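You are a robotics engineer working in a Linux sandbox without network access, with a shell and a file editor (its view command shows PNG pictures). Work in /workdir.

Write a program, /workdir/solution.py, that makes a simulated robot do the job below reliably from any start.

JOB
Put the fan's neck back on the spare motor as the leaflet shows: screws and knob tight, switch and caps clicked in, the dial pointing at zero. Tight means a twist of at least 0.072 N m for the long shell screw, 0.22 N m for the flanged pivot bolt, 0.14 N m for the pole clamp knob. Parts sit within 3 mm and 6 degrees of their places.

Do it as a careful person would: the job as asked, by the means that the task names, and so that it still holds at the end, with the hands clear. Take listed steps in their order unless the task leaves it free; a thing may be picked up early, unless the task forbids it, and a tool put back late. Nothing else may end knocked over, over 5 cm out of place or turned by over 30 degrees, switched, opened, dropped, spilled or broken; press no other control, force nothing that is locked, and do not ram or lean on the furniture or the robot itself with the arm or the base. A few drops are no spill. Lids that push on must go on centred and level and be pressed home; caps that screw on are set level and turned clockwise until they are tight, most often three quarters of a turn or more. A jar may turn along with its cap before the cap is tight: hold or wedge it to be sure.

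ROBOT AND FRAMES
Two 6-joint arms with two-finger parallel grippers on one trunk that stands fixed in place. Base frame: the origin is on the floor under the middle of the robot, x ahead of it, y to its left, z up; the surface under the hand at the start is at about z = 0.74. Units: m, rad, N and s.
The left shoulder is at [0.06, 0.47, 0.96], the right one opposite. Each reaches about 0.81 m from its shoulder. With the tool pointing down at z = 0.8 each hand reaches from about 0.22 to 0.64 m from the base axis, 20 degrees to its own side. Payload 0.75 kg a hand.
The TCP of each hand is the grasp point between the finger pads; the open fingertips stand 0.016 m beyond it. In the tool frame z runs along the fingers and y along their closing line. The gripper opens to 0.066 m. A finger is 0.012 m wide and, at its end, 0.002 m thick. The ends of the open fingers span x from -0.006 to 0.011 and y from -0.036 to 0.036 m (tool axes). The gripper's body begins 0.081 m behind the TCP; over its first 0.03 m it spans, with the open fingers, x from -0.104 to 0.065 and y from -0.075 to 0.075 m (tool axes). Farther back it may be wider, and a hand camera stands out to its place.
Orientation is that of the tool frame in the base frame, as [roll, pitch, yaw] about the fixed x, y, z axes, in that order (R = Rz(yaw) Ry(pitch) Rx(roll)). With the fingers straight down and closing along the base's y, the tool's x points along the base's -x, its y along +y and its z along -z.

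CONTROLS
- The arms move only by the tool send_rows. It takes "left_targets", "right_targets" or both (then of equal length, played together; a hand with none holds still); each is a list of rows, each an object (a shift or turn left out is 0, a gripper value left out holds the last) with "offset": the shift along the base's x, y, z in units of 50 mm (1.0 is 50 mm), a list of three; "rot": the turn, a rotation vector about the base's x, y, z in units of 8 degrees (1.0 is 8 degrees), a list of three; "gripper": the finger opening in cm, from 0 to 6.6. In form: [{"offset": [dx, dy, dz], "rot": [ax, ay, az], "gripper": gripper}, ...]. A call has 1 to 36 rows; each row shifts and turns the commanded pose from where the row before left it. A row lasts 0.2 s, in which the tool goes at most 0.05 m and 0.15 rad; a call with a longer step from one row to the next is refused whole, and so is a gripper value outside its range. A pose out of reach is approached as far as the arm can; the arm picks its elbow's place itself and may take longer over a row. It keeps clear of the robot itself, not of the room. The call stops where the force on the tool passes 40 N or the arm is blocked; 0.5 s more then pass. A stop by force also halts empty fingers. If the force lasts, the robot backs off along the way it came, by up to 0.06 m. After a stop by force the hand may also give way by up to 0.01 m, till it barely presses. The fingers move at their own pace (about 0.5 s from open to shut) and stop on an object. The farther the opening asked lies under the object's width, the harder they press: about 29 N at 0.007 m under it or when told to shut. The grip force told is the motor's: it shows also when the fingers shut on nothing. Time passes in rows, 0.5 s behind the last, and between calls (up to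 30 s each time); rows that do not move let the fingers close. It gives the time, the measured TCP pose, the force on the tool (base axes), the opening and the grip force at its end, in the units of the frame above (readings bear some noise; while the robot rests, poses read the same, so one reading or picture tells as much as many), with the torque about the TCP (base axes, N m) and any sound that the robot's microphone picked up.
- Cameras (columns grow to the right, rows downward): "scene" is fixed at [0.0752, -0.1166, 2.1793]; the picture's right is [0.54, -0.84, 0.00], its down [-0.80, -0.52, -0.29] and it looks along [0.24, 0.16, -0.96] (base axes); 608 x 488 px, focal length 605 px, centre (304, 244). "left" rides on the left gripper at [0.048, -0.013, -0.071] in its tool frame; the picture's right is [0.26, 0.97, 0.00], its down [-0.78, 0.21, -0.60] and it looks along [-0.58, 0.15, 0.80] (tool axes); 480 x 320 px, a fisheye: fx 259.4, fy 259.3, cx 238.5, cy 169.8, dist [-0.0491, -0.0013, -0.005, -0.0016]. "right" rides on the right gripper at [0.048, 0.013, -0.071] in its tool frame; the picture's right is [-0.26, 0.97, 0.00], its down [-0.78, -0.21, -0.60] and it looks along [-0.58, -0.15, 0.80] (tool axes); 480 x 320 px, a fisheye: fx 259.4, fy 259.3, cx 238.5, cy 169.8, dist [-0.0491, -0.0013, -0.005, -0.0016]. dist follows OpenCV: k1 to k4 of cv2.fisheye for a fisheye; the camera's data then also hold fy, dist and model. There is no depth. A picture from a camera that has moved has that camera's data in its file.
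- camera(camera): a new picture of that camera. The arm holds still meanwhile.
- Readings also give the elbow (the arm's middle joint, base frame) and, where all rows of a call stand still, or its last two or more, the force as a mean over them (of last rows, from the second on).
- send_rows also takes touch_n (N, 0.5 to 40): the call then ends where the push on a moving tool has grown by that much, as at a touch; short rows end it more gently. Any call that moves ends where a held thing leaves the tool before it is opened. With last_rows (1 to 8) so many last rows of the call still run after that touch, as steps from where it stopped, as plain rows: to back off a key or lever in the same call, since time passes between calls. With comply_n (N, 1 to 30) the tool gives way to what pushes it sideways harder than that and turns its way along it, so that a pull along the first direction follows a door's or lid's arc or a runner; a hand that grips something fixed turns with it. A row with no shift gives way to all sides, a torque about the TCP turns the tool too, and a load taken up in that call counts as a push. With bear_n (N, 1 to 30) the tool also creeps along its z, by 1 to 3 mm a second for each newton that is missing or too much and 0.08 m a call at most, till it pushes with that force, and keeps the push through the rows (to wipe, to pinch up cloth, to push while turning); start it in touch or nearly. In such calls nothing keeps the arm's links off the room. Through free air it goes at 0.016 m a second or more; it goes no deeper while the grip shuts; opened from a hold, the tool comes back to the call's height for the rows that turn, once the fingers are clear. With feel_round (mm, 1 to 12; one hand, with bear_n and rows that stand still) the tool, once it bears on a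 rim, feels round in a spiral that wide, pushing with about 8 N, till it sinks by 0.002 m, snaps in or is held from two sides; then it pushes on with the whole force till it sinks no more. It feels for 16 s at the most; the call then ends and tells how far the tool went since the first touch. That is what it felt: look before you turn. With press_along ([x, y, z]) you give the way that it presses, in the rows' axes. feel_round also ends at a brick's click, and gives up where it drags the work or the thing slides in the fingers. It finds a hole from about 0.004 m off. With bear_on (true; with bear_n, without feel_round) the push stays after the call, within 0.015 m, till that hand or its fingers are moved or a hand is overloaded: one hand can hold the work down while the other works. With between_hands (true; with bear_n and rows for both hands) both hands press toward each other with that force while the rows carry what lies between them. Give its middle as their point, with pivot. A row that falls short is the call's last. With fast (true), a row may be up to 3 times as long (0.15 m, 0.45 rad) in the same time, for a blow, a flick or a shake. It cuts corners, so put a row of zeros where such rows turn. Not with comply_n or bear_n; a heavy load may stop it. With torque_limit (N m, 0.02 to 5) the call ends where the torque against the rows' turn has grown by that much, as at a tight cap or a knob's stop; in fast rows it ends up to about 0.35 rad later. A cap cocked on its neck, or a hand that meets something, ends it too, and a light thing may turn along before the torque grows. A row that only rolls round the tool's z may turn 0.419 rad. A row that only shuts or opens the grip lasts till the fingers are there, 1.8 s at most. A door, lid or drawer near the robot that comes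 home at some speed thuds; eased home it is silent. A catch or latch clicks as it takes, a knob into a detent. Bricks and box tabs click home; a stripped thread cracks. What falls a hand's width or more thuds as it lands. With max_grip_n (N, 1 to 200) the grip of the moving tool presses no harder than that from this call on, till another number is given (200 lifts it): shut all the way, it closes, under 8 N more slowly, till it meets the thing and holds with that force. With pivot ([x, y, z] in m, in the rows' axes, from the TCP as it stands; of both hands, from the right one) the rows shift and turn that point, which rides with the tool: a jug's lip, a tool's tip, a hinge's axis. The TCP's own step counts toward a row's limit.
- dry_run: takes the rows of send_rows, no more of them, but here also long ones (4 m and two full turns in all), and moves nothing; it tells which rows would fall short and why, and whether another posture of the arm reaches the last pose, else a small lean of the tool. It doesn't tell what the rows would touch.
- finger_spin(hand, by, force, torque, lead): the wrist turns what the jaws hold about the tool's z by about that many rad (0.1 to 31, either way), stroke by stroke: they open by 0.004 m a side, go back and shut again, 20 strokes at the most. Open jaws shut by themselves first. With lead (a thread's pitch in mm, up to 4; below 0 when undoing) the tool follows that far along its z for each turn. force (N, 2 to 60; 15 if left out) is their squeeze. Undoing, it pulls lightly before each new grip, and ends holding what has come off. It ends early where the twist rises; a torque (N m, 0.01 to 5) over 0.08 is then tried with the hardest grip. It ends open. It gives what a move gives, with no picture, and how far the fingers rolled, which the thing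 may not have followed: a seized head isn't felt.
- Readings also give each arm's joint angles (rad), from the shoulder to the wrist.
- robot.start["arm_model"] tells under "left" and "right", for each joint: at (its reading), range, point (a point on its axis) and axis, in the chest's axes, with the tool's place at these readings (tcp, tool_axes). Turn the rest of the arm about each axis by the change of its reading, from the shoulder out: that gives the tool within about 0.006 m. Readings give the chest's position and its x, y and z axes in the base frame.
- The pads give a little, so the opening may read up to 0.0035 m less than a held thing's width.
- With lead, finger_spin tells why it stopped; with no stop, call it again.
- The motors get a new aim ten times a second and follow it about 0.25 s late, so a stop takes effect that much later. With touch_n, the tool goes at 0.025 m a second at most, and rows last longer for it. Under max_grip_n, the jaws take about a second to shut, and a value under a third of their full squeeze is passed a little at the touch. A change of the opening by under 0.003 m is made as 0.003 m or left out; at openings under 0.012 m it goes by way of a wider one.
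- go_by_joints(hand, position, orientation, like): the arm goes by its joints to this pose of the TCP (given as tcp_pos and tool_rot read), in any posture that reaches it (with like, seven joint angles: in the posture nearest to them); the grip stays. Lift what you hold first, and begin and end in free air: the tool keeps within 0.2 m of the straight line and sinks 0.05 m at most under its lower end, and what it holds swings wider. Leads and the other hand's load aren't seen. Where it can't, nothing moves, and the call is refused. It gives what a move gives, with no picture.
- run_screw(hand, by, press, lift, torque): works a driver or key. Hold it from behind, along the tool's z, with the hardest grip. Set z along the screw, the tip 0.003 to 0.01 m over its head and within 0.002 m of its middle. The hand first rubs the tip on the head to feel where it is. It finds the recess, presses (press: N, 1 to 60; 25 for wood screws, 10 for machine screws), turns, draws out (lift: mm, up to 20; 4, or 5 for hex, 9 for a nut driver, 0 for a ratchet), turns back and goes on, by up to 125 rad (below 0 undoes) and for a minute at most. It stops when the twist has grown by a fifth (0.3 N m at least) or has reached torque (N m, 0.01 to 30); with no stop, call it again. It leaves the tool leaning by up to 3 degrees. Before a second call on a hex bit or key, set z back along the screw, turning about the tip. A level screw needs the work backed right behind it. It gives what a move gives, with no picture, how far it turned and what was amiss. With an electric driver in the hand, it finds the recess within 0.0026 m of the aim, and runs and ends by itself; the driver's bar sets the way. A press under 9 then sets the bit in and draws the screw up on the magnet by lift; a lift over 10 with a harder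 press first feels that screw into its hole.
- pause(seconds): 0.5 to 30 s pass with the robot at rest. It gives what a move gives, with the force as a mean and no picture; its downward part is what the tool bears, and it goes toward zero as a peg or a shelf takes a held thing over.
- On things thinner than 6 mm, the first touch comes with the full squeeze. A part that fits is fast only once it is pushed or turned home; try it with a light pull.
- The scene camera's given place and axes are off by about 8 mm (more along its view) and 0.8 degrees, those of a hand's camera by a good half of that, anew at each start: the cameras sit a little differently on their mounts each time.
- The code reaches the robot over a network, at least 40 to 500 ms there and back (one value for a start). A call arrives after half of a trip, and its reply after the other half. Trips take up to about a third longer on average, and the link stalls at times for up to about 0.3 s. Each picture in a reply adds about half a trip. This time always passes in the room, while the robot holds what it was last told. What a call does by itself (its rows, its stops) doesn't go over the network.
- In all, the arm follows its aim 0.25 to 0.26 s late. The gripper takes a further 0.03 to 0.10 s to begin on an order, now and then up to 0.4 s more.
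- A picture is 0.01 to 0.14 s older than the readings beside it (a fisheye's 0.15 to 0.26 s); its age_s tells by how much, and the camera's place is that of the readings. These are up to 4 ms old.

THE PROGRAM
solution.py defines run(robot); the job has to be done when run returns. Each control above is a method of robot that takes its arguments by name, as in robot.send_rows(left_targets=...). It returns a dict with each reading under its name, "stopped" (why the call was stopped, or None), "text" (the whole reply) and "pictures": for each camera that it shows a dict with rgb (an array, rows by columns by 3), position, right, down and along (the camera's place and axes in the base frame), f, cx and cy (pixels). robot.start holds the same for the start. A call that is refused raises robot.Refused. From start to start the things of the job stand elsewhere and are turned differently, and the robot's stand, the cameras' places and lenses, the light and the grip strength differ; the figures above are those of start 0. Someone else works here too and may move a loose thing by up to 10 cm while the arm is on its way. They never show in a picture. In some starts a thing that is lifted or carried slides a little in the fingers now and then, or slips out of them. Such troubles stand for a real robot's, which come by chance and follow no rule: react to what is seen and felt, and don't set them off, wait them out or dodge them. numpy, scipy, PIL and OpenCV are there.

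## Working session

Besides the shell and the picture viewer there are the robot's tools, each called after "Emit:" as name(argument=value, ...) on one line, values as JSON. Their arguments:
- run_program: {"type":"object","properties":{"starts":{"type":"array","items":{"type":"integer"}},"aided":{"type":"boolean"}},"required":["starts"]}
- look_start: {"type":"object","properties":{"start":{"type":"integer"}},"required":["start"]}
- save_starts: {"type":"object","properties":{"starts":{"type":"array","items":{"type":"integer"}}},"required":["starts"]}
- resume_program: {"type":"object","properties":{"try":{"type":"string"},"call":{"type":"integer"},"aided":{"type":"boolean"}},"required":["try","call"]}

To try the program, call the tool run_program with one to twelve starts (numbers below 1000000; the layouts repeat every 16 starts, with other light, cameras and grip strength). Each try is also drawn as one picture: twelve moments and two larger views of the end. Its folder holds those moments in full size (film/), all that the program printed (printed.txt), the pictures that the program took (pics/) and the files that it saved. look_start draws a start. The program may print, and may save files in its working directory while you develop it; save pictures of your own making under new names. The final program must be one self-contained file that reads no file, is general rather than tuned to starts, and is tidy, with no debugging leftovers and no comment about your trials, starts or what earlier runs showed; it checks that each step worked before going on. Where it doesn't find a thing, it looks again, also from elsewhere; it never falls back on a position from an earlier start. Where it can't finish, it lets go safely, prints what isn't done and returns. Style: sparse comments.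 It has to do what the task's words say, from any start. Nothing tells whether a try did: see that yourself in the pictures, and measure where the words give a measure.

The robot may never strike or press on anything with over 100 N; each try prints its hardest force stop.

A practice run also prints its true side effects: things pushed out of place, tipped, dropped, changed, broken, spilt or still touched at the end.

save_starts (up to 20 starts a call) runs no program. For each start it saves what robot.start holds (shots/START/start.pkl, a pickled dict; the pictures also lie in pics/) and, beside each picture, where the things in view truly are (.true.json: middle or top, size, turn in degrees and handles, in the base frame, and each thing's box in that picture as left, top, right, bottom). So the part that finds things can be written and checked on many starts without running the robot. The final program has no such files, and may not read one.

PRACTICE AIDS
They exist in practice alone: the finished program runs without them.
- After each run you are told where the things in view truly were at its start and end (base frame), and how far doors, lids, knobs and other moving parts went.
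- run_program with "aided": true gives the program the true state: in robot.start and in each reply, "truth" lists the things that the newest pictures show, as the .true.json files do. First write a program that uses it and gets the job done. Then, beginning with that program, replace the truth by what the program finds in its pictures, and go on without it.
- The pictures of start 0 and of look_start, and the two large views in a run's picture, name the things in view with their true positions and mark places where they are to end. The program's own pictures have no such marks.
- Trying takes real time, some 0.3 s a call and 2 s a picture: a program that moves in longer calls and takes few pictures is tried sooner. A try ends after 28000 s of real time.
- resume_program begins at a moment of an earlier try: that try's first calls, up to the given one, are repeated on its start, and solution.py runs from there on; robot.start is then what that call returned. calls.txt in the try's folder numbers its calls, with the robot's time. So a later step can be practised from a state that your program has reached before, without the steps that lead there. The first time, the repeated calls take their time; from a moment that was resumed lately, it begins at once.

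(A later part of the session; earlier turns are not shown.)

```bash
cd /workdir; cat src/e_parts.py; cat src/j_job.py; grep -n "def grip" -A32 src/d_arm.py; grep -n "def play" -A45 src/d_arm.py
```

```text
# ---------------------------------------------------------------- the parts

ROUND = 24
# Redness and brightness beside the table's wood.
BLACK, WHITE, GREY, STEEL, RED, BROWN, ORANGE = (0, -1.8), (0, 0.9), (0, 0.4), (0, 0), (0.85, -0.9), (0.35, -0.9), (0.35, -0.3)


def hand_points():
    """Points of the shut right hand: place, the way it goes as the jaws open, and the room that it needs."""
    rows = []
    for side, z in itertools.product((1, -1), (15.6, 12, 8, 3, -3, -10, -19, -30, -41)):
        s = (15.6 - z) / 56.6
        for x, y in itertools.product(np.linspace(-3.4 - 16 * s, 8.6 + 12.4 * s, 3), (5 * s, 2 + 19 * s)):
            rows.append((x, side * y, z, side, 0.6 + 4 * s))
    rows += [(x, side * y, -53, side, 6) for side in (1, -1) for x in (-22, 0, 23) for y in (5, 21)]
    rows += [(x, side * 15, -66, side, 12) for side in (1, -1) for x in (-12, 12)]
    rows += [(x, y, -86, 0, 15.5) for x in (-7, 7) for y in np.linspace(-65, 65, 9)]
    rows += [(x, y, z, 0, 20) for y in (-9, 9) for x, z in ((-93, -100), (-80, -116))]
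    rows += [(-52, 0, -118, 0, 22), (-22, 0, -115, 0, 25), (-5, 0, -115, 0, 21), (54, 15, -80, 0, 14), (35, 8, -88, 0, 7)]
    rows += [(0, 0, z, 0, 37) for z in (-152, -178)]
    return np.array(rows) * [MM, MM, MM, 0.5, MM]


HAND = hand_points()


def pinch(z, width, x=0.0, across=(0,), dislike=0.0, askew=0):
    """Places where the pads can close on a part: frame (closing along its y), width, a cost, and how far askew will do to fetch it."""
    return [(shift(x, 0, z) @ (turn(EZ, a) if np.isscalar(a) else a), width * MM, dislike, askew) for a in across]


class Thing:
    """A shape, and T, where it is believed to be."""

    def __init__(self, shape, T=None):
        self.shape, self.T, self.sure = shape, T, False


class Part(Thing):
    """A loose part, the ways it can rest and those it may be set down in.

    It fits again after 1 / fold of a turn about its z, and looks the same after that or after 1 / looks of a turn.
    In a deceptive one, one face may pass for another. A slender one is held so that the camera sees its tip, and needs a steady hand.
    `clarity` is how well its edges show, beside those of other parts.
    """

    def __init__(self, name, shape, fold, colour, pinches, rests=(0,), stays=None, looks=None, deceptive=False, slender=False, clarity=1.0):
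        super().__init__(shape)
        self.name, self.fold, self.colour, self.deceptive, self.slender, self.clarity = name, fold, colour, deceptive, slender, clarity
        self.fitted, self.wound, self.misses, self.presses, self.fumbles, self.last_seen = False, 0.0, 0, 0, [], []
        self.turns, self.alike = (spun(2, np.arange(n) * 2 * np.pi / n) for n in (fold, looks or fold))
        points = np.vstack([shape.edges(eye)[:, :3] for eye in (EX, EY, EX + EY, EX - EY)])
        self.points = points[np.unique((points / (0.13 * shape.radius)).round(), axis=0, return_index=True)[1]]
        leans = [[turn(EY, r) if np.isscalar(r) else r for r in ways] for ways in (rests, stays or rests[:1])]
        self.rests, self.stays = ([lifted(R, -(points @ R[2, :3]).min()) for R in ways] for ways in leans)
        grips = [(F @ turn(EZ, flip) @ turn(EY, tilt) @ DOWN @ pose(-PAD), *rest)
                 for F, *rest in pinches for flip in ((0, 180) if fold % 2 or F[2, 1] or F[0, 3] else (0,)) for tilt in np.arange(-180, 180, 7.5)]
        body = HAND[:, 4] * (HAND[:, 3] == 0)
        grips = [g for g in grips if (shape.distance(apply(g[0], HAND[:, :3] + HAND[:, 3:4] * EY * (g[1] + 2 * MM))) > body).all()]
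        grips = [g for g in grips if not slender or inv(g[0])[0, 3] > 6 * MM]
        self.grips, self.widths, self.dislikes, self.askews = map(np.array, zip(*grips))

    def facing(self, T, earlier):
        """Of the poses that look like T, the one that is most like an earlier one, above all in its x axis."""
        return max(T @ self.alike, key=lambda T: (T * earlier)[:3, :2].sum(0) @ (3, 1))

    def resting(self, T):
        """The rest that is nearest to a pose."""
        return max(np.concatenate([rest @ self.alike for rest in self.rests]), key=lambda rest: T[2, :3] @ rest[2, :3])

    def same_side_up(self, A, B):
        return ((self.resting(A) @ self.turns)[:, 2, :3] @ self.resting(B)[2, :3]).max() > 0.999

    def settled(self, T, floor):
        """The pose in which it comes to rest when let go at T."""
        rest = self.resting(T)
        R = T @ inv(rest)
        rest = turn(EZ, heading([R[0, 0] + R[1, 1], R[1, 0] - R[0, 1]])) @ rest
        return pose([*(apply(T, self.shape.middle) - apply(rest, self.shape.middle))[:2], floor]) @ rest

    def over(self, T, height):
        """The point that lies a height over its top."""
        return np.r_[apply(T, self.shape.middle)[:2], apply(T, self.points)[:, 2].max() + height]

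    def bite(self, tools, widths):
        """For some tool poses, how far from their tips both jaws still meet the part."""
        depths, shares = np.arange(1, 17, 1.5) * MM, np.array([[0.47, 0.4], [-0.47, -0.4]])
        tools = (inv(self.T) @ tools @ pose(TIP + PAD * EX))[:, None, None, None, :3]
        points = tools[..., 3] + tools[..., 1] * (widths[:, None, None] * shares)[..., None, None] - tools[..., 2] * depths[:, None]
        return np.where(self.shape.distance(points) < 0, depths, 0.5 * MM).max((2, 3)).min(1)

    def misgivings(self, tools):
        """A cost for tool poses like those with which taking it has failed."""
        return sum(3 * np.exp(-(((tools - T)[:, :3] / [0.5, 0.5, 0.5, 10 * MM]) ** 2).sum((1, 2))) for T in self.fumbles)

    def doubt(self, T, mm, degrees, point=None, rolled=0):
        """Covariance in the part's frame, from deviations about its middle or a point, in the axes that T is given in."""
        A = adjoint(inv(T) @ pose(apply(T, self.shape.middle) if point is None else point))
        A[5] *= self.fold != ROUND
        return A @ spread(mm, degrees) @ A.T + spread(0, (0, 0, rolled * (4 < self.fold < ROUND)))


def make_parts():
    around, flat = np.arange(0, 180, 30), turn(EX, 90)
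    screws = [Part(f"{side} shell screw", screw_shape(), ROUND, STEEL, pinch(42.5, 8.2) + pinch(42, 8.2, -2.9, dislike=2)
                   + pinch(24, 4.8, -1.2, dislike=1, askew=40), (87,), slender=True) for side in ("left", "right")]
    return dict(
        ring=Part("tilt ring", ring_shape(), ROUND, BLACK, pinch(5, 37.4) + pinch(7, 37.4, dislike=0.3)),
        lower=Part("lower shell", lower_shape(), 1, WHITE, pinch(28, 38.6, -59), (0, 180)),
        switch=Part("switch", switch_shape(), 1, BROWN, pinch(18, 27.5, across=(0, 90))
                    + pinch(14, 27.5, across=(0, 90), dislike=0.5, askew=20), (0, 90), (0, -90), looks=4, deceptive=True),
        terminal=Part("terminal block", terminal_shape(), 2, ORANGE,
                      pinch(16, 13.4, askew=40) + pinch(16, 31.4, across=(90,)), (0, flat, 90)),
        capacitor=Part("capacitor", capacitor_shape(), 2, BLACK, pinch(21, 13.6, askew=40) + pinch(21, 31.7, across=(90,)), (0, flat)),
        sleeve=Part("pole sleeve", sleeve_shape(), ROUND, BLACK, pinch(0, 31.8, askew=40) + pinch(0, 52, 11, (flat,), 1, 10)
                    + pinch(-17, 31.8, dislike=1, askew=20) + pinch(17, 31.8, dislike=1, askew=20)
                    + pinch(-22, 7, 13.5, (90,), 3, 60) + pinch(22, 7, 13.5, (90,), 3, 60), (90, 0)),
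        upper=Part("upper shell", upper_shape(), 1, WHITE, pinch(25, 14.4, -79.5, (90,))),
        screw1=screws[0],
        screw2=screws[1],
        washer=Part("washer", washer_shape(), ROUND, RED, pinch(3.6, 27.4) + pinch(5, 27.4, dislike=0.3) + pinch(6, 27.4, dislike=1)),
        bolt=Part("pivot bolt", bolt_shape(), ROUND, STEEL, pinch(25, 20.8) + pinch(11, 4.6, dislike=1, askew=50)
                  + pinch(26.5, 8, -7, (turn(EY, 19) @ flat,), dislike=2, askew=20), (71, 180), (71, 90)),
        bush=Part("cord bush", bush_shape(), ROUND, BLACK, pinch(13, 15.8), (0, 90, 180), (0, 90)),
        cap=Part("pivot cap", cap_shape(), ROUND, GREY, pinch(8, 34.6)),
        knob=Part("clamp knob", knob_shape(), 8, BLACK, pinch(22, 29.6, across=(0, 15, 30), askew=20)
                  + pinch(18.5, 29.6, across=(0, 22), dislike=1), (51, 90, 0, 180, 148), (51, 86), clarity=0.65),
        dial=Part("dial", dial_shape(), 1, BLACK, pinch(18, 6.4) + pinch(8, 34, across=around, dislike=4)),
    )


class Seat:
    """Where a part goes on its base part. Its point `lead` meets the rim `entry` millimetres higher, and is surely in below `inside`.

    It is let go `drop` above its place. `push` is the height of its top and the opening of the fingers that press on it.
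    In a `shallow` seat a part only stays once it has clicked. One that hides its lead from the camera is fed in `blind`.
    """

    def __init__(self, base, T, entry, inside, lead=(0, 0, 0), drop=0.0, push=(), thread=None, shallow=False, blind=False):
        self.base, self.T, self.push, self.thread, self.shallow, self.blind = base, T, [v * MM for v in push], thread, shallow, blind
        self.entry, self.inside, self.lead, self.drop = entry * MM, inside * MM, np.array(lead) * MM, drop * MM


class Thread:
    """The twist that a fastener needs, its pitch and turns, the height of its recess if any, and where the fingertips hold it."""

    def __init__(self, torque, pitch, turns, head, level, width, flanged=False):
        self.torque, self.turns, self.flanged = torque, turns, flanged
        self.pitch, self.head, self.level, self.opening = np.array([pitch, head, level, width + 8.5]) * MM

    def proud(self, wound):
        """How far it still stands out after some turns."""
        return max(self.turns - wound, 0) * self.pitch


# In the leaflet's order.
SEATS = dict(
    ring=Seat(None, shift(0, 0, 57.7), 21.5, 17),
    lower=Seat(None, shift(-71.7, 0, 46), 13, 10, (71.7, 0, 20.5)),
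    switch=Seat("lower", shift(0, 0, 9.7) @ turn(EZ, -90), 5, 4.2, push=(27.7, 14)),
    terminal=Seat("lower", shift(26.5, 0, 9.7) @ turn(EZ, 90), 5, 2.5),
    capacitor=Seat("lower", shift(-26.5, 0, 9.7) @ turn(EZ, 90), 5, 2.5),
    sleeve=Seat("lower", shift(-77, 0, 29.6) @ turn(EY, 90), 16, 13, drop=5),
    upper=Seat("lower", shift(0, 0, 30), 13, 10),
    screw1=Seat("upper", shift(0, 34.8, -10.8), 40.3, 20, drop=5, thread=Thread(0.072, 0.8, 6.1, 43.9, 41.8, 8.2)),
    screw2=Seat("upper", shift(0, -34.8, -10.8), 40.3, 20, drop=5, thread=Thread(0.072, 0.8, 6.1, 43.9, 41.8, 8.2)),
    washer=Seat(None, shift(0, 0, 75.9), 3.5, 2.3),
    bolt=Seat(None, shift(0, 0, 56.3), 23, 16, drop=12, thread=Thread(0.22, 0.9, 6.5, 29.3, 25.3, 9.2, flanged=True), blind=True),
    bush=Seat("upper", shift(30.3, 0, 30.1), 6.3, 4.2, push=(17.8, 8), shallow=True),
    cap=Seat(None, shift(0, 0, 75.2), 10, 7, push=(14, 12)),
    knob=Seat("upper", shift(-79.5, 0, 20), 11, 8, drop=5, thread=Thread(0.14, 1.1, 5, 0, 17.5, 31)),
    dial=Seat("upper", shift(0, 0, 30.5) @ turn(EZ, 90), 6.5, 6.5, push=(22.9, 0)),
)


# ---------------------------------------------------------------- the job

PUSH = 32
TIGHTENED_AFTER = dict(screw2=("screw1", "screw2"), bolt=("bolt",))


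def washer_shows(T, picture):
    """Whether a picture shows the red washer where the flange of a bolt at T would cover it."""
    X = apply(inv(picture.T) @ T, np.vstack([circle(radius, 25.3)[:, :3] for radius in (6, 7.5, 9)]))
    red, green, _ = cv2.remap(picture.rgb, picture.project(X)[None].astype("f4"), None, cv2.INTER_LINEAR)[0].T
    return np.mean((red > 1.6 * green) & ~picture.hidden(X, [])) > 0.08


class Job(Driving):
    def insert(self, arm, key, goal):
        """Sets the held part into its seat, feeling round for it where it doesn't go in; tells whether it did."""
        part, seat = arm.held, SEATS[key]
        spin = max(part.turns, key=lambda spin: np.trace(inv(goal) @ self.seat_of(key) @ spin))
        self.go(arm, self.hover(arm, goal @ inv(arm.grasp), arm.width, seat.entry - seat.drop + 18 * MM))
        arm.clicked = False
        for tries in range(12):
            self.check_seat(arm, key)
            aside = 3 * peck(tries + 1) if seat.blind else peck(part.misses)
            goal = self.placing(arm, pose(aside + EZ * seat.drop) @ self.seat_of(key) @ spin[None], seat.lead)
            if goal is None:
                break
            T, lead = lifted(goal, -seat.drop) @ inv(arm.grasp), apply(arm.grasp, seat.lead)
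            self.come_down(arm, lifted(T, seat.entry), 4 * MM, lead)
            note("picture", arm)
            arm.dip(lifted(T, seat.entry - 2.5 * MM), lead, 2)
            self.sink(arm, arm.height(T, lead) - (seat.drop or -1.5 * MM), lead)
            note("inserted", arm, T, lead)
            if arm.clicked or arm.height(T, lead) < seat.inside:
                if seat.push:
                    self.press(arm, PUSH, lead)
                    note("inserted", arm, T, lead)
                if seat.shallow and not arm.clicked:
                    break
                self.withdraw(arm)
                part.T, part.wound = self.seat_of(key) @ spin, 0
                return True
            part.misses += 1
            arm.glide(lifted(T, seat.entry + (8 + 6 * part.slender) * MM))
        arm.glide(self.hover(arm, arm.tool, arm.width, 10 * MM))
        return False

    def press_home(self, key):
        """Presses on a part's top with the fingertips; tells whether it clicked."""
        height, opening = SEATS[key].push
        arm, T = self.stance(apply(self.seat_of(key), EZ * height))
        self.go(arm, self.hover(arm, T, opening), opening)
        self.come_down(arm, T, 8 * MM, TIP, within=1 * MM)
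        arm.clicked = False
        self.sink(arm, 10 * MM, TIP)
        self.press(arm, PUSH, TIP)
        note("inserted", arm, T, TIP)
        self.withdraw(arm)
        return arm.clicked

    def paleness(self, part, T, pictures):
        """How much blue light the pixels of a part at T show, beside the palest ones in their pictures."""
        shares = []
        for picture in pictures:
            C = inv(picture.T) @ T
            rays = unit(apply(C, stencil(part)[0]))
            X = rays * np.minimum(part.shape.hit(inv(C)[:3, 3], rays @ C[:3, :3]), 1)[:, None]
            uv, blue = picture.project(X), picture.rgb[..., 2]
            u, v = uv[picture.inside(uv) & ~picture.hidden(X, self.things(part))].round().astype(int).T
            shares += list(blue[v, u] / np.percentile(blue, 98))
        return np.median(shares) if len(shares) > 8 else 0

    def recognise(self, part, T, pictures, mm, degrees):
        """A fit about a pose. An empty seat may have a part's outline, so it counts for nothing where a dark part would look pale."""
        fit = Fit(part.shape, T, part.doubt(T, mm, degrees), pictures, self.things(part), (3, 2, 1))
        if part.colour in (BLACK, RED, BROWN) and self.paleness(part, fit.T, pictures) > 0.45:
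            fit.score = 0.0
        return fit

    def astray(self, part, T, pictures, guesses):
        """The best fit of a part that may be off a pose; the more guesses, the farther off it is sought."""
< truncated lines 258-281 >
...f.seated(arm, key) and (not SEATS[key].push or self.press_home(key))
        return self.parts[key].fitted

    def seats(self, key):
        return lifted(self.seat_of(key), SEATS[key].drop) @ self.parts[key].turns

    def crowding(self, arm, key):
        """A cost for each way to feed a part onto the pivot, by how near the hand comes to the neck, which swings off its saddle at a touch."""
        neck = [(part.shape, part.T) for part in (self.parts["upper"], self.parts["switch"]) if part.fitted and not SEATS[key].base]
        spare = self.clearance(arm, arm.joints(self.seats(key) @ inv(arm.grasp)), arm.width + 4 * MM, neck)
        return (1 - spare / (10 * MM)) ** 2

    def advance(self, key):
        """Moves a part one leg toward its seat; tells whether it is in there now."""
        part, seat = self.parts[key], SEATS[key]
        if part.fitted:
            return True
        if part.T is None:
            self.regain(part)
        if any(arm.held is self.driver for arm in self.arms) or self.hampered(part):
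            self.clear_block()
        take, stops = self.route(part, self.seats(key))
        note("route", part, take, stops)
        if not np.isfinite(take.cost):
            return self.make_room(key)
        self.take(part, take)
        goal = None if stops else self.placing(take.arm, self.seats(key), seat.lead, self.crowding(take.arm, key))
        if goal is None or not self.insert(take.arm, key, goal):
            self.set_down(take.arm, stops or self.stops(part, self.seats(key), self.things()))
            if goal is not None and part.deceptive:
                self.regain(part)
            return False
        part.fitted, part.presses = take.arm.clicked, part.presses + bool(seat.push)
        return part.fitted or part.presses > 3 or self.confirm(take.arm, key)

    def move_aside(self, key, obstacles=()):
        part = self.parts[key]
        take = self.snatch(part, self.things(part))
        note("route", part, take, True)
        if not np.isfinite(take.cost):
            return self.make_room(key)
        things = [*self.things(), *obstacles]
        self.take(part, take)
        poses, there, _ = self.stops(part, part.T[None], things, (0.3, 0.38, -0.25))
        self.set_down(take.arm, (poses, there, 3 * (poses[:, 0, 2, 2] != part.stays[0][2, 2])))
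        return True

    def make_room(self, key):
        """Moves the loose part aside that lies nearest to one which can't be taken."""
        part = self.parts[key]
        gaps = {k: self.distance(apply(part.T, part.points), [(p.shape, p.T)]).min() for k, p in self.parts.items()
                if p is not part and p.T is not None and not p.fitted and k not in SCREW_HOLES}
        for other in sorted(gaps, key=gaps.get):
            if gaps[other] < FAR and np.isfinite(self.snatch(self.parts[other], self.things(self.parts[other])).cost):
                self.persist(other, self.move_aside)
                return False
        raise Trouble(f"there is no way to take the {part.name}")

    def clear_cradle(self):
        """Moves the parts aside that the shells would come to stand over."""
        lower = self.seat_of("lower")
        shells = [(self.parts["lower"].shape, lower), (self.parts["upper"].shape, lower @ SEATS["upper"].T)]
        fixed = self.things(*self.parts.values())
        for key, part in self.parts.items():
            if part.T is None or part.fitted or key in ("lower", *SCREW_HOLES):
                continue
            if self.distance(apply(part.T, part.points), shells, 0.13).min() < 0.12:
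                later = self.snatch(part, fixed + shells[:1 + (SEATS[key].base != "lower")], 4)
                if later.cost > self.snatch(part, fixed, 4).cost + 2:
                    self.persist(key, functools.partial(self.move_aside, obstacles=shells))

    def standing_driver(self):
        return self.wobble, self.bench.T @ DRIVER_HOLE

    def hampered(self, part):
        """Whether the right hand could take a loose part much more easily with the screwdriver out of its block."""
        if part.T is None or part.fitted or norm((part.T - self.standing_driver()[1])[:2, 3]) > 0.25:
            return False
        things = self.things(part, self.driver)
        cost = self.snatch(part, [*things, self.standing_driver()], 4, self.arms).cost
        note("hampered", part.name, float(cost))
        return cost > 4 and cost > self.snatch(part, things, 6, self.arms[1:]).cost + 2.5

    def clear_block(self):
        """Fetches the parts from behind the screwdriver while the left hand holds that aside, and then puts it back."""
        def hold_aside(_):
            arm = self.wield_driver()
            self.hold_out(arm, arm.true(self.parked(arm)))
            return True

        for key in [key for key, part in self.parts.items() if self.hampered(part)]:
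            self.persist(None, hold_aside)
            self.persist(key, functools.partial(self.move_aside, obstacles=[self.standing_driver()]))
        self.persist(None, lambda _: self.stow_driver())

    def free_hand(self, arm, seats):
        """Sets down what a hand still holds after a mishap, unless it may have caught hold of something else; tells whether it did."""
        self.unsnag(arm)
        if arm.held is not None:
            arm.grip(0)
            alone = self.distance(apply(arm.tool, TIP), self.things()) > 12 * MM
            if arm.width > EMPTY and (alone or abs(arm.width - arm.span) < 2.5 * MM):
                arm.glide(self.hover(arm, arm.tool, arm.width, 10 * MM))
                self.check_grasp(arm, self.look(arm))
                self.set_down(arm, self.stops(arm.held, seats, self.things()))
                return True
        self.withdraw(arm)
        return False

    def retrieve_driver(self):
        """Finds the dropped screwdriver and stands it in its block again."""
        driver, homes = self.driver, self.bench.T @ DRIVER_HOLE @ self.driver.turns
        for arm in self.arms:
            if arm.held is not None or arm is self.busy:
                self.free_hand(arm, homes)
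        self.regain(driver)
        for _ in range(5):
            if angle(driver.T[:3, 2], EZ) < 15:
                self.dropped = False
                return
            take, stops = self.route(driver, homes)
            note("route", driver, take, stops)
            if np.isfinite(take.cost):
                self.take(driver, take)
                goal = None if stops else self.placing(take.arm, homes, EZ * COLLAR)
                if goal is None:
                    self.set_down(take.arm, stops or self.stops(driver, homes, self.things()))
                else:
                    self.sheathe_driver(take.arm, driver.facing(homes[0], goal))
        raise Trouble("the screwdriver has dropped")

    def recover(self, key):
        """Frees the hands after a mishap, and finds the part again if the step was about one."""
        part, arm = self.parts.get(key), self.busy
        holders = [arm for arm in self.arms if arm.held is self.driver]
        self.dropped |= bool(holders) and all(arm.width < EMPTY for arm in holders)
        if self.dropped:
            return self.retrieve_driver()
        if holders == [arm]:
            return self.leave_in_block(arm) if arm is self.arms[1] and self.in_hole(arm, arm.tool, 18 * MM) else arm.rise(12 * MM)
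        if not all(map(self.is_parked, holders)):
            return
        if self.free_hand(arm, key and self.seats(key)) or part is None or part.fitted:
            return
        part.sure, seat = False, self.seat_of(key)
        if part.T is not None and norm(apply(part.T - seat, part.shape.middle)[:2]) < max(8 * MM, part.shape.radius / 3):
            part.T = max(seat @ part.turns, key=lambda T: np.trace(inv(T) @ part.T))
            self.confirm(arm, key)
        if not (part.fitted or part.sure):
            self.regain(part)

    def persist(self, key, step):
        """Repeats a step till it tells that it is done, recovering from mishaps between."""
        mishaps, troubled = [], False
        note("key", key)
        for _ in range(20):
            try:
                if troubled:
                    self.recover(key)
                troubled = False
                if step(key):
                    return
            except (Trouble, self.robot.Refused) as trouble:
                note("TROUBLE", trouble)
                mishaps.append(str(trouble))
                troubled = True
                if len(mishaps) > 9 or mishaps.count(mishaps[-1]) > 4:
                    break
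        raise Trouble(mishaps[-1] if mishaps else f"the {self.parts[key].name} doesn't go into its place")

    def mount(self, key):
        return self.advance(key) and (not SEATS[key].thread or self.twirl(key))

    def fit_part(self, key):
        if key == "lower":
            self.clear_cradle()
        self.persist(key, self.mount)
        if not self.parts[key].fitted:
            raise Trouble(f"the {self.parts[key].name} sits in its place but doesn't click")
        for fastener in TIGHTENED_AFTER.get(key, ()):
            note("snapshot", "drive_" + fastener)
            self.persist(fastener, self.drive)

    def clear_hands(self):
        """Puts away whatever the hands hold, and takes them clear of the work."""
        with contextlib.suppress(Trouble, self.robot.Refused):
            if all(arm.held in (None, self.driver) for arm in self.arms):
                self.stow_driver()
        for arm in sorted(self.arms, key=lambda arm: arm is not self.busy):
            self.busy = arm
            with contextlib.suppress(Trouble, self.robot.Refused):
                if arm.held is not None:
                    self.set_down(arm, self.stops(arm.held, arm.held.T[None], self.things()))
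            with contextlib.suppress(Trouble, self.robot.Refused):
                self.park(arm)


def run(robot):
    job, steps = Job(robot), list(SEATS)
    try:
        job.survey()
        while steps:
            job.fit_part(steps[0])
            steps.pop(0)
        print("The neck is on the motor.")
    except (Trouble, robot.Refused) as trouble:
        print(f"Stopped: {trouble}. Not done: {', '.join(job.parts[key].name for key in steps)}.")
    job.clear_hands()
274:    def grip(self, opening):
275-        self.play([self.aim], opening)
276-
277-    def roll(self, by, point=TIP):
278-        """Rolls the hand clockwise about the line from the wrist through a point of the tool."""
279-        axis = unit(point + EZ * self.links[2])
280-        q = self.joints(self.tool @ np.array([about(point, axis * a) for a in np.linspace(0, by, 2 + int(abs(by) / 0.34))]))
281-        self.play(list(self.aim + np.unwrap(q, axis=0)[1:] - q[0]), fast=True)
282-
283-    def twist(self):
284-        """The torque with which the hand rolls clockwise, from how far it trails its aim."""
285-        return (self.aim[5] - self.q[5]) * ROLL_STIFFNESS
286-
287-    def paced(self, a, b):
288-        """A straight way in joint space, cut into rows."""
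289-        shares = np.linspace(0, 1, 41)
290-        T = self.nominal(a + shares[:, None] * (b - a))
291-        steps = small_log(np.linalg.inv(T[:-1]) @ T[1:])
292-        time = np.r_[0, np.cumsum(np.maximum(np.linalg.norm(steps[:, :3], axis=1) / 0.032, np.linalg.norm(steps[:, 3:], axis=1) / 0.1))]
293-        return list(a + np.interp(np.linspace(0, time[-1], int(time[-1]) + 2)[1:], time, shares)[:, None] * (b - a))
294-
295-    def glide(self, T, pace=6 * MM, **how):
296-        """Moves the tool in a straight line."""
297-        start = self.tool
298-        way = log(inv(start) @ T)
299-        n = 1 + int(max(norm(way[:3]) / pace, norm(way[3:]) / 0.08))
300-        path = self.joints(np.array([between(start, T, (i + 1) / n) for i in range(n)]))
301-        if (self.stretch(path) > REACH + 4 * MM).any() or np.abs(np.diff([self.q, *path], axis=0)).max() > 1:
302-            raise Trouble("that lies out of reach")
303-        self.follow(list(path), **how)
304-
305-    def settle(self, T, point=PAD, within=0.45 * MM, height=None, tries=9):
306-        """Sets the wrist so that the shoulder alone, in going down, takes a point of the tool to its place in T.
235:    def play(self, aims, opening=None, fast=False):
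236-        """Sends joint aims as rows."""
237-        steps = []
238-        for a, b in zip([self.aim, *aims], aims):
239-            way = log(inv(self.nominal(a)) @ self.nominal(b))
240-            steps += list(np.linspace(a, b, 2 + int(max(norm(way[:3]) / 0.048, norm(way[3:]) / (0.42 if fast else 0.145))))[1:])
241-        for first in range(0, len(steps), 36):
242-            part = np.array(steps[first:first + 36])
243-            T = self.nominal(np.vstack([self.aim, part]))
244-            rows = [{"offset": ((B[:3, 3] - A[:3, 3]) / 0.05).round(9).tolist(),
245-                     "rot": (rotvec(B[:3, :3] @ A[:3, :3].T) / (8 * DEG)).round(9).tolist()} for A, B in zip(T, T[1:])]
246-            if opening is not None:
247-                rows[0]["gripper"] = float(np.clip(opening * 100, 0, 6.6))
248-            self.moved(part[-1], self.robot.send_rows(**{self.side + "_targets": rows}, fast=fast))
249-
250-    def follow(self, path, opening=None, rest=0, free=True):
251-        """Moves the joints along a path. In free air, what they fall short by is made up for in later moves."""
252-        aims, start = [], self.q
253-        for before, q in zip([start, *path], path):
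254-            self.way = np.clip(self.way + (q - before) / 0.0005, -1, 1)
255-            aims.append(self.aim_for(q, self.way))
256-        self.play(aims + aims[-1:] * rest, opening)
257-        if free:
258-            short = (path[-1] - self.q) * (np.abs(self.q - start) > 0.006)
259-            self.lag = np.clip(self.lag + 0.2 * short, -SAG - PLAY, -SAG + PLAY)
260-
261-    def nudge(self, step, relax=False, ticks=1):
262-        """A small step of some joints; one that sticks gets a further tick each time. Relaxed, the others don't creep."""
263-        way = np.sign(step)
264-        change = way * np.maximum(way * (self.aim_for(self.q + step, 0.85 * way) - self.aim), ticks * TICK)
265-        if relax:
266-            change = np.where(way, change, self.aim_for(self.q) - self.aim)
267-        self.way = np.where(way, way, self.way * (not relax))
268-        try:
269-            self.jump(self.aim + change)
270-        except self.robot.Refused:
271-            note("refused")
272-            self.play([self.aim + change])
273-
274-    def grip(self, opening):
275-        self.play([self.aim], opening)
276-
277-    def roll(self, by, point=TIP):
278-        """Rolls the hand clockwise about the line from the wrist through a point of the tool."""
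279-        axis = unit(point + EZ * self.links[2])
280-        q = self.joints(self.tool @ np.array([about(point, axis * a) for a in np.linspace(0, by, 2 + int(abs(by) / 0.34))]))
```

```bash
cd /workdir; ls runs/054_start620 runs/054_start620/film; sed -n 100,150p runs/054_start620/calls.txt | cut -c1-220; cat dev/pp.py; cat dev/q9.py
```

```text
runs/054_start620:
calls.txt
film
film.png
pics
printed.txt
solution.py

runs/054_start620/film:
00_0s.png
01_46s.png
02_94s.png
03_177s.png
04_265s.png
05_382s.png
06_544s.png
07_762s.png
08_1060s.png
09_1268s.png
10_1489s.png
11_1735s.png
100 217.2 s send_rows
101 218.4 s send_rows
102 219.2 s go_by_joints
103 220.0 s go_by_joints
104 220.8 s go_by_joints
105 221.6 s go_by_joints
106 222.3 s go_by_joints
107 223.1 s go_by_joints
108 223.9 s go_by_joints
109 224.9 s send_rows
110 226.1 s send_rows
111 227.3 s send_rows
112 228.6 s send_rows
113 229.4 s go_by_joints
114 230.2 s go_by_joints
115 231.0 s go_by_joints
116 231.8 s go_by_joints
117 232.6 s go_by_joints
118 233.4 s go_by_joints
119 234.4 s send_rows
120 236.8 s send_rows
121 238.2 s send_rows
122 238.2 s camera
123 250.1 s send_rows
124 250.9 s go_by_joints
125 251.0 s camera
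126 253.1 s send_rows
127 254.2 s send_rows
128 255.0 s go_by_joints
129 255.8 s go_by_joints
130 256.7 s go_by_joints
131 257.4 s go_by_joints
132 258.2 s go_by_joints
133 259.0 s go_by_joints
134 260.2 s send_rows
135 261.2 s send_rows
136 264.9 s send_rows
137 266.9 s send_rows
138 271.3 s send_rows
139 272.1 s go_by_joints
140 272.2 s camera
141 280.1 s send_rows
142 284.4 s send_rows
143 285.2 s go_by_joints
144 285.2 s camera
145 289.7 s send_rows
146 290.5 s go_by_joints
147 296.3 s send_rows
148 297.1 s go_by_joints
149 297.2 s camera
150 309.4 s send_rows
import cv2,glob,numpy as np,sys,os
# run first count : the run's pictures from the first-th camera call on
d='/workdir/runs/'+sys.argv[1]
fs=sorted((f for f in glob.glob(d+'/pics/*.png') if '/000_' not in f),key=lambda f:int(os.path.basename(f).split('_')[0]))
cs=[int(l.split()[0]) for l in open(d+'/calls.txt') if 'camera' in l]; print(len(fs),len(cs))
ims=[]
for f,c in zip(fs,cs):
    if c in map(int,sys.argv[2].split(',')):
        im=cv2.imread(f)[::-1,::-1].copy(); cv2.putText(im,'%d %s'%(c,f.split('/')[-1]),(5,20),0,0.6,(0,255,0),2); ims.append(im)
while len(ims)%3: ims.append(ims[0]*0)
cv2.imwrite('/tmp/a.png',np.vstack([np.hstack(ims[i:i+3]) for i in range(0,len(ims),3)]))
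from lib import *
def load(run,st):
    S=pickle.load(open('/workdir/runs/%s/state_%s.pkl'%(run,st),'rb')); job=Job(Stub(S['start'])); job.bench.T=S['bench']
    for k,v in S['parts'].items(): job.parts[k].T,job.parts[k].sure,job.parts[k].fitted=v
    job.leaflet.T=S['leaflet']; job.driver.T=S['driver']
    for a,x in zip(job.arms,S['arms']): a.__dict__.update(x)
    return job
def tell(job,part,t):
    if t.arm is None: return 'none'
    w=part.widths[t.grip]; T=t.tool; L=inv(part.T)@T; q=t.arm.joints(T)
    tips=[apply(T,TIP+PAD*EX+EY*s*w/2)-apply(part.T,part.shape.middle) for s in(1,-1)]
    return 'cost %.1f %s w %.0f op %.0f tilt %.0f head %.0f slope %.0f askew %.0f bite %.1f room %.1f (own %.1f) stretch %.0f tips %s %s'%(t.cost,t.arm.side,w*1e3,t.opening*1e3,angle(T[:3,2],-EZ),heading(T[:3,2]),np.degrees(np.arcsin(T[2,1])),np.degrees(np.arccos(abs(L[2,1]))),part.bite(T[None],np.array([w]))[0]*1e3,job.clearance(t.arm,q[None],t.opening,job.things(part))[0]*1e3,job.clearance(t.arm,q[None],t.opening,[(part.shape,part.T)])[0]*1e3,t.arm.stretch(q)*1e3,(tips[0]*1e3).round(),(tips[1]*1e3).round())
if __name__=='__main__':
  for run in sys.argv[2:]:
    job=load(run,'lower'); part=job.parts[sys.argv[1]]; print(run,apply(part.T,part.shape.middle)*1e3,'axis',heading(part.T[:3,2]))
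    for i in range(3):
        print(' ',tell(job,part,job.snatch(part,job.things(part))))
    print('  R',tell(job,part,job.snatch(part,job.things(part),9,job.arms[1:])))
    print('  R-drv',tell(job,part,job.snatch(part,job.things(part,job.driver),9,job.arms[1:])))
    print('  L-sw',tell(job,part,job.snatch(part,job.things(part,job.parts['switch'],job.parts['screw1'],job.parts['screw2']),9,job.arms[:1])))
```

```bash
cd /workdir/dev; export OMP_NUM_THREADS=1 OPENBLAS_NUM_THREADS=1; python pp.py 054_start620 122,125,140; cat m_job.py; cat mk.py; cat hooks.py | head -150
```

```text
183 183
def main(job):
    if not CFG.get('state'):
        job.survey()
        for k,p in job.parts.items(): say('seen',k,p.sure,'MISSING' if p.T is None else off_truth(p,p.T))
    if CFG.get('first'): exec(CFG['first'],globals(),dict(job=job))
    for key in CFG.get('steps',list(SEATS)):
        snapshot(key)
        try:
            if key in CFG.get('exp',()):
                if not job.parts[key].fitted: job.persist(key,job.advance)
                snapshot('turn_'+key); globals()['exp_'+key](job)
            else: job.fit_part(key)
        except Exception as e:
            say('FAILED',key,e if isinstance(e,Trouble) else traceback.format_exc()); print('FAILED',key,str(e)[:80])
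            if any(a.held is job.driver for a in job.arms): break
            try: job.withdraw(job.busy)
            except Exception as e: say('no withdraw',e)
            if key in('lower','upper'): break
        if SPY.truth: say('RESULT',key,off_truth(job.parts[key],job.seat_of(key)))
    job.clear_hands()
def exp_screw2(job):
    if job.arms[0].held is None:
        for k in('screw1','screw2'): job.persist(k,job.twirl); snapshot('twirled')
        job.wield_driver(); snapshot('wield')
    for k in('screw1','screw2'): job.persist(k,job.drive)
    snapshot('stow'); job.stow_driver()
def exp_drop(job,where):
    state=dict(first=True)
    def step(key):
        if state.pop('first',None):
            job.draw_driver(); arm=job.arms[1]
            if where=='carry': job.go(arm,pose(job.bench.T[:3,3]*[0,1,0]+[0.36,-0.2,TABLE+0.09]-(arm.tool@arm.grasp)[:3,3])@arm.tool)
            if where in('meet','cradle'): job.pass_left(); arm=job.arms[0]
            if where=='cradle': job.go(arm,job.stance(apply(job.bench.T,[-0.08,-0.07,0.13]),arm.grasp[:3,3],0.014,[arm])[1])
            snapshot('drop'); arm.grip(0.06); arm.play([arm.aim]*5); arm.grip(0); job.busy=arm
            raise Trouble('dropped on purpose')
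        say('RETRIEVED'); job.wield_driver(); return job.stow_driver()
    try: job.persist('bolt',step)
    except Trouble as e: say('FAILED',e)
def _dropper():
    follow,settle=Arm.follow,Arm.settle
    def due(arm,mode):
        if arm.held is None or JOB is None: return None
        key=[k for k,p in dict(JOB.parts,driver=JOB.driver).items() if p is arm.held][0]; d=CFG.get('drops',{}).get(key)
        return (key,d[1]) if d and d[0]==mode else None
    def let_go(arm,key,path=None):
        w=arm.width; del CFG['drops'][key]; say('DROP',key,(apply(inv(JOB.bench.T)@arm.tool,PAD))*1000)
        if path: follow(arm,path,w+0.012,free=False)
        else: arm.grip(w+0.012)
        arm.play([arm.aim]*2); arm.grip(0); raise Trouble('dropped on purpose')
    def new_follow(arm,path,*a,**k):
        import sys
        caller=sys._getframe(1).f_code.co_name; d=due(arm,'travel' if caller=='travel' else 'lift')
        if d and len(path)>2:
            n=int(np.clip(round(d[1]*len(path)),1,len(path)-1)); follow(arm,path[:n],free=False); let_go(arm,d[0],path[n:n+1])
        return follow(arm,path,*a,**k)
    def new_settle(arm,*a,**k):
        d=due(arm,'down')
        if d:
            arm.glide(pose(np.array([*d[1],4])*MM)@arm.tool); let_go(arm,d[0])
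        return settle(arm,*a,**k)
    Arm.follow,Arm.settle=new_follow,new_settle
_dropper()
if CFG.get('nodrive'): TIGHTENED_AFTER.clear()
# mk.py main.py "dict(...)"  -> development build ; mk.py final [path] -> plain build
import sys,glob,re
src=re.sub(r'~(?=-?\d)','',''.join(open(f).read() for f in sorted(glob.glob('/workdir/src/[a-y]_*.py'))))
R=lambda f:open('/workdir/dev/'+f).read()
if sys.argv[1]=='final':
    src=re.sub(r'(?m)^ *note\(.*\n','',src); compile(src,'s','exec'); assert 'note(' not in src
    open(sys.argv[2] if sys.argv[2:] else '/workdir/solution.py','w').write(src)
else: open('/workdir/solution.py','w').write("import os\nos.environ['OPENBLAS_NUM_THREADS']='1'\n"+src+R('aid.py')+R('hooks.py')+'CFG=%s\n'%sys.argv[2]+R(sys.argv[1]))


import pickle,time,os,traceback,re
np.set_printoptions(linewidth=220,suppress=True,precision=1)
cv2.setNumThreads(1)
class Spy:
    def __init__(s,r,n=0): s.r=r; s.start=r.start; s.Refused=r.Refused; s.n=n; s.last=r.start; s.truth=r.start.get('truth'); s.f=open('calls.pkl','wb'); pickle.dump((n,'start',{},r.start),s.f)
    def merge(s,new):
        if new: s.truth=[t for t in s.truth or [] if t['name'] not in [u['name'] for u in new]]+list(new)
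    def __getattr__(s,name):
        if name.startswith('__'): raise AttributeError(name)
        def call(**k):
            if time.time()-T0>CFG.get('limit',2400) or s.n-CFG.get('mark',s.n)>CFG.get('calls',260): raise SystemExit('limit')
            r=getattr(s.r,name)(**k); s.n+=1; s.merge(r.get('truth'))
            pickle.dump((s.n,name,k,{a:b for a,b in r.items() if a!='truth' or name=='camera'}),s.f)
            if 'clock' in r:
                s.last=r; t=[l for l in r['text'].split('\n') if l and not re.match(r'(head pan|left_|right_|chest|clock|truth|stops so|left joints allow|right joints allow)',l)]
                if t: say('TEXT',*t)
            return r
        return call
LOGF=None; SPY=None; JOB=None; T0=time.time()
def fmt(v): return ','.join('%.1f'%x for x in np.ravel(v))
def say(*w):
    print(SPY.n,'%.0fs'%SPY.last['clock'],*[fmt(x) if isinstance(x,np.ndarray) else '%.2f'%x if isinstance(x,float) else x for x in w],file=LOGF,flush=True)
def crop(p,part,T,name,others=()):
    X=apply(inv(p.T)@T,part.shape.middle[None]); k=min(6,150/(max(part.shape.radius*1.1,0.03)/norm(X)*260)); c=p.project(X)[0]
    M=np.array([[-k,0,150+k*c[0]],[0,-k,150+k*c[1]]]); im=cv2.warpAffine(p.rgb[:,:,::-1].copy(),M,(300,300),flags=cv2.INTER_CUBIC); E=p.visible(part.shape,T,list(others),3)
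    for q in (p.trace(E,T)[0]@M[:,:2].T+M[:,2] if len(E) else ()): cv2.circle(im,tuple(np.round(q*8).astype(int)),5,(255,255,0),-1,cv2.LINE_AA,3)
    cv2.putText(im,'%d %s'%(SPY.n,name),(3,14),0,0.5,(0,255,0),1); cv2.imwrite('ov/%04d_%s.jpg'%(SPY.n,name.replace(' ','_')),im)
def true_of(part):
    if not SPY.truth: return None
    if part is JOB.driver: return [t for t in SPY.truth if 'driver' in t['name']]
    key=[k for k,p in JOB.parts.items() if p is part][0]; c=[t for t in SPY.truth if NAMES.get(t['name'],'screw' if 'shell screw' in t['name'] else '')==key.rstrip('12')]
    return c
def off_truth(part,T):
    c=true_of(part)
    if not c: return ''
    m=apply(true_bench(SPY.truth)@inv(JOB.bench.T)@T,part.shape.middle); t=min(c,key=lambda t:norm(m-t['centre']))
    return 'est-true %s tilt %.0f/%s yaw %.0f/%s'%(fmt((m-t['centre'])*1000),angle(T[:3,2],EZ),t['tilt'],heading(T[:3,0]),t['yaw'])
def note(what,*a):
    if what in('refine','grasp'):
        part,pics,fit=a[:3]; T=a[3] if len(a)>3 else part.T; m=part.shape.middle
        say(what,part.name,'n',fit.count,'score',fit.score,'moved',(apply(fit.T,m)-apply(T,m))*1000,rotvec(fit.T[:3,:3]@T[:3,:3].T)/DEG,off_truth(part,fit.T),*a[4:])
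        crop(pics[-1],part,fit.T,what+' '+part.name,JOB.things(part))
    elif what in('settled','gripped','sink','press','inserted'):
        arm,T,pt=a; d=apply(arm.tool,pt)-apply(T,pt); j=arm.jacobian(arm.q,pt)[:3,1]
        if what=='settled': d[:2]-=j[:2]/j[2]*d[2]
        if what in('sink','press'): return print('   %s %s Fz%.0f;'%(what[0],fmt(d*1000) if what=='sink' else '%.1f'%((arm.tool[2,3]-TABLE)*1000),arm.force[2]),end='',file=LOGF)
        say(what,d*1000,'rot',rotvec(arm.tool[:3,:3]@T[:3,:3].T)/DEG,'F',arm.force,'w %.1f z %.1f'%(arm.width*1000,(arm.tool[2,3]-TABLE)*1000))
    elif what=='shot': CFG.get('extra') and crop(a[0].picture(),a[1],a[1].T,'shot '+a[1].name,JOB.things(a[1]))
    elif what in('found','fingers','screw'): pass
    elif what=='route':
        part,take,stops=a; say(what,part.name,float(take.cost),*([take.arm.side,'via' if stops else 'direct','tilt %.0f slope %.0f w %.0f open %.0f'%(angle(take.tool[:3,2],-EZ),take.tool[2,1]/DEG,part.widths[take.grip]*1e3,take.opening*1e3)] if take.arm else []))
    elif what=='key': CFG['key']=a[0]
    elif what=='snapshot': snapshot(a[0])
    elif what=='stroke':
        arm,pt=a[:2]; a=(0,*a); key=CFG['key']; part=JOB.parts[key]; c=true_of(part); t=min(c,key=lambda t:norm((true_bench(SPY.truth)@inv(JOB.bench.T)@part.T)[:3,3]-t['centre'])) if c else {}
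        say(what,'q5 %.2f w %.1f Fz %.0f'%(arm.q[5],arm.width*1000,arm.force[2]),(apply(arm.tool,pt)-apply(JOB.seat_of(key),EZ*SEATS[key].thread.head))*1000,'tw %.2f'%arm.twist(),t.get('centre'),t.get('yaw'),*[' '.join('%d'%round(x) for x in v) for v in a[3:]])
    elif what=='picture':
        arm=a[0]
        if CFG.get('extra') and arm.held is not None:
            p=arm.picture(); crop(p,arm.held,arm.tool@arm.grasp,'at '+arm.held.name,JOB.things()); say('held',off_truth(arm.held,arm.tool@arm.grasp))
    else: say(what,*a)
ARMKEYS=('errors','doubt','sightings','aim','way','lag','grasp','span')
def snapshot(key):
    J=JOB; pickle.dump(dict(n=SPY.n,start=SPY.start,truth=SPY.truth,bench=J.bench.T,driver=J.driver.T,memo=(J.meeting,J.collar_grip,{k:p.wound for k,p in J.parts.items()}),leaflet=J.leaflet.T,busy=J.arms.index(J.busy or J.arms[0]),parts={k:(p.T,p.sure,p.fitted) for k,p in J.parts.items()},arms=[{k:getattr(a,k) for k in ARMKEYS} for a in J.arms],held=[[k for k,p in dict(J.parts,driver=J.driver).items() if p is a.held] for a in J.arms]),open('state_%s.pkl'%key,'wb'))
    CFG['mark']=SPY.n; say('STEP',key,'real %.0f cpu %.0f'%(time.time()-T0,time.process_time()))
def _locked(old):
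    import fcntl,ctypes
    def new(self,pictures,*a):
        with open('/tmp/locate%d.lock'%(os.getpid()%2),'w') as f:
            fcntl.flock(f,fcntl.LOCK_EX); r=old(self,pictures,*a)
            for p in (pictures if isinstance(pictures,list) else a[0]): p.maps={}
            ctypes.CDLL(None).malloc_trim(0); return r
    return new
for _n in('locate','register'): setattr(Search,_n,_locked(getattr(Search,_n)))
def begin(robot):
    global LOGF,SPY,JOB
    CFG.update(CFG.get('by',{}).get(int(os.getcwd().split('start')[-1].split('_')[0]),{}))
    os.makedirs('ov',exist_ok=True); LOGF=open('log.txt','w'); SPY=Spy(robot)
    if CFG.get('state'):
        S=pickle.load(open('/workdir/runs/%s/state_%s.pkl'%CFG['state'],'rb')); SPY.start=S['start']; SPY.n=S['n']; SPY.truth=S.get('truth'); SPY.merge(robot.start.get('truth'))
    JOB=Job(SPY)
    if CFG.get('state'):
        JOB.bench.T=S['bench']; JOB.driver.T=S.get('driver',JOB.bench.T@DRIVER_HOLE)
        JOB.leaflet.T,JOB.leaflet.sure,JOB.busy=S['leaflet'],True,JOB.arms[S['busy']]
        for k,v in S['parts'].items(): JOB.parts[k].T,JOB.parts[k].sure,JOB.parts[k].fitted=v
        for a,d in zip(JOB.arms,S['arms']): a.__dict__.update(d); a.read(robot.start)
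        for a,h in zip(JOB.arms,S['held']): a.held=dict(JOB.parts,driver=JOB.driver)[h[0]] if h else None
        if len(S.get('memo') or ())==3:
            JOB.meeting,JOB.collar_grip,w=S['memo']
            for k in w: JOB.parts[k].wound=w[k]
    return JOB
def run(robot):
    job=begin(robot)
    try: main(job)
    except (Exception,SystemExit): say(traceback.format_exc()); print(traceback.format_exc()[-200:])
    snapshot('end'); SPY.f.close()
```

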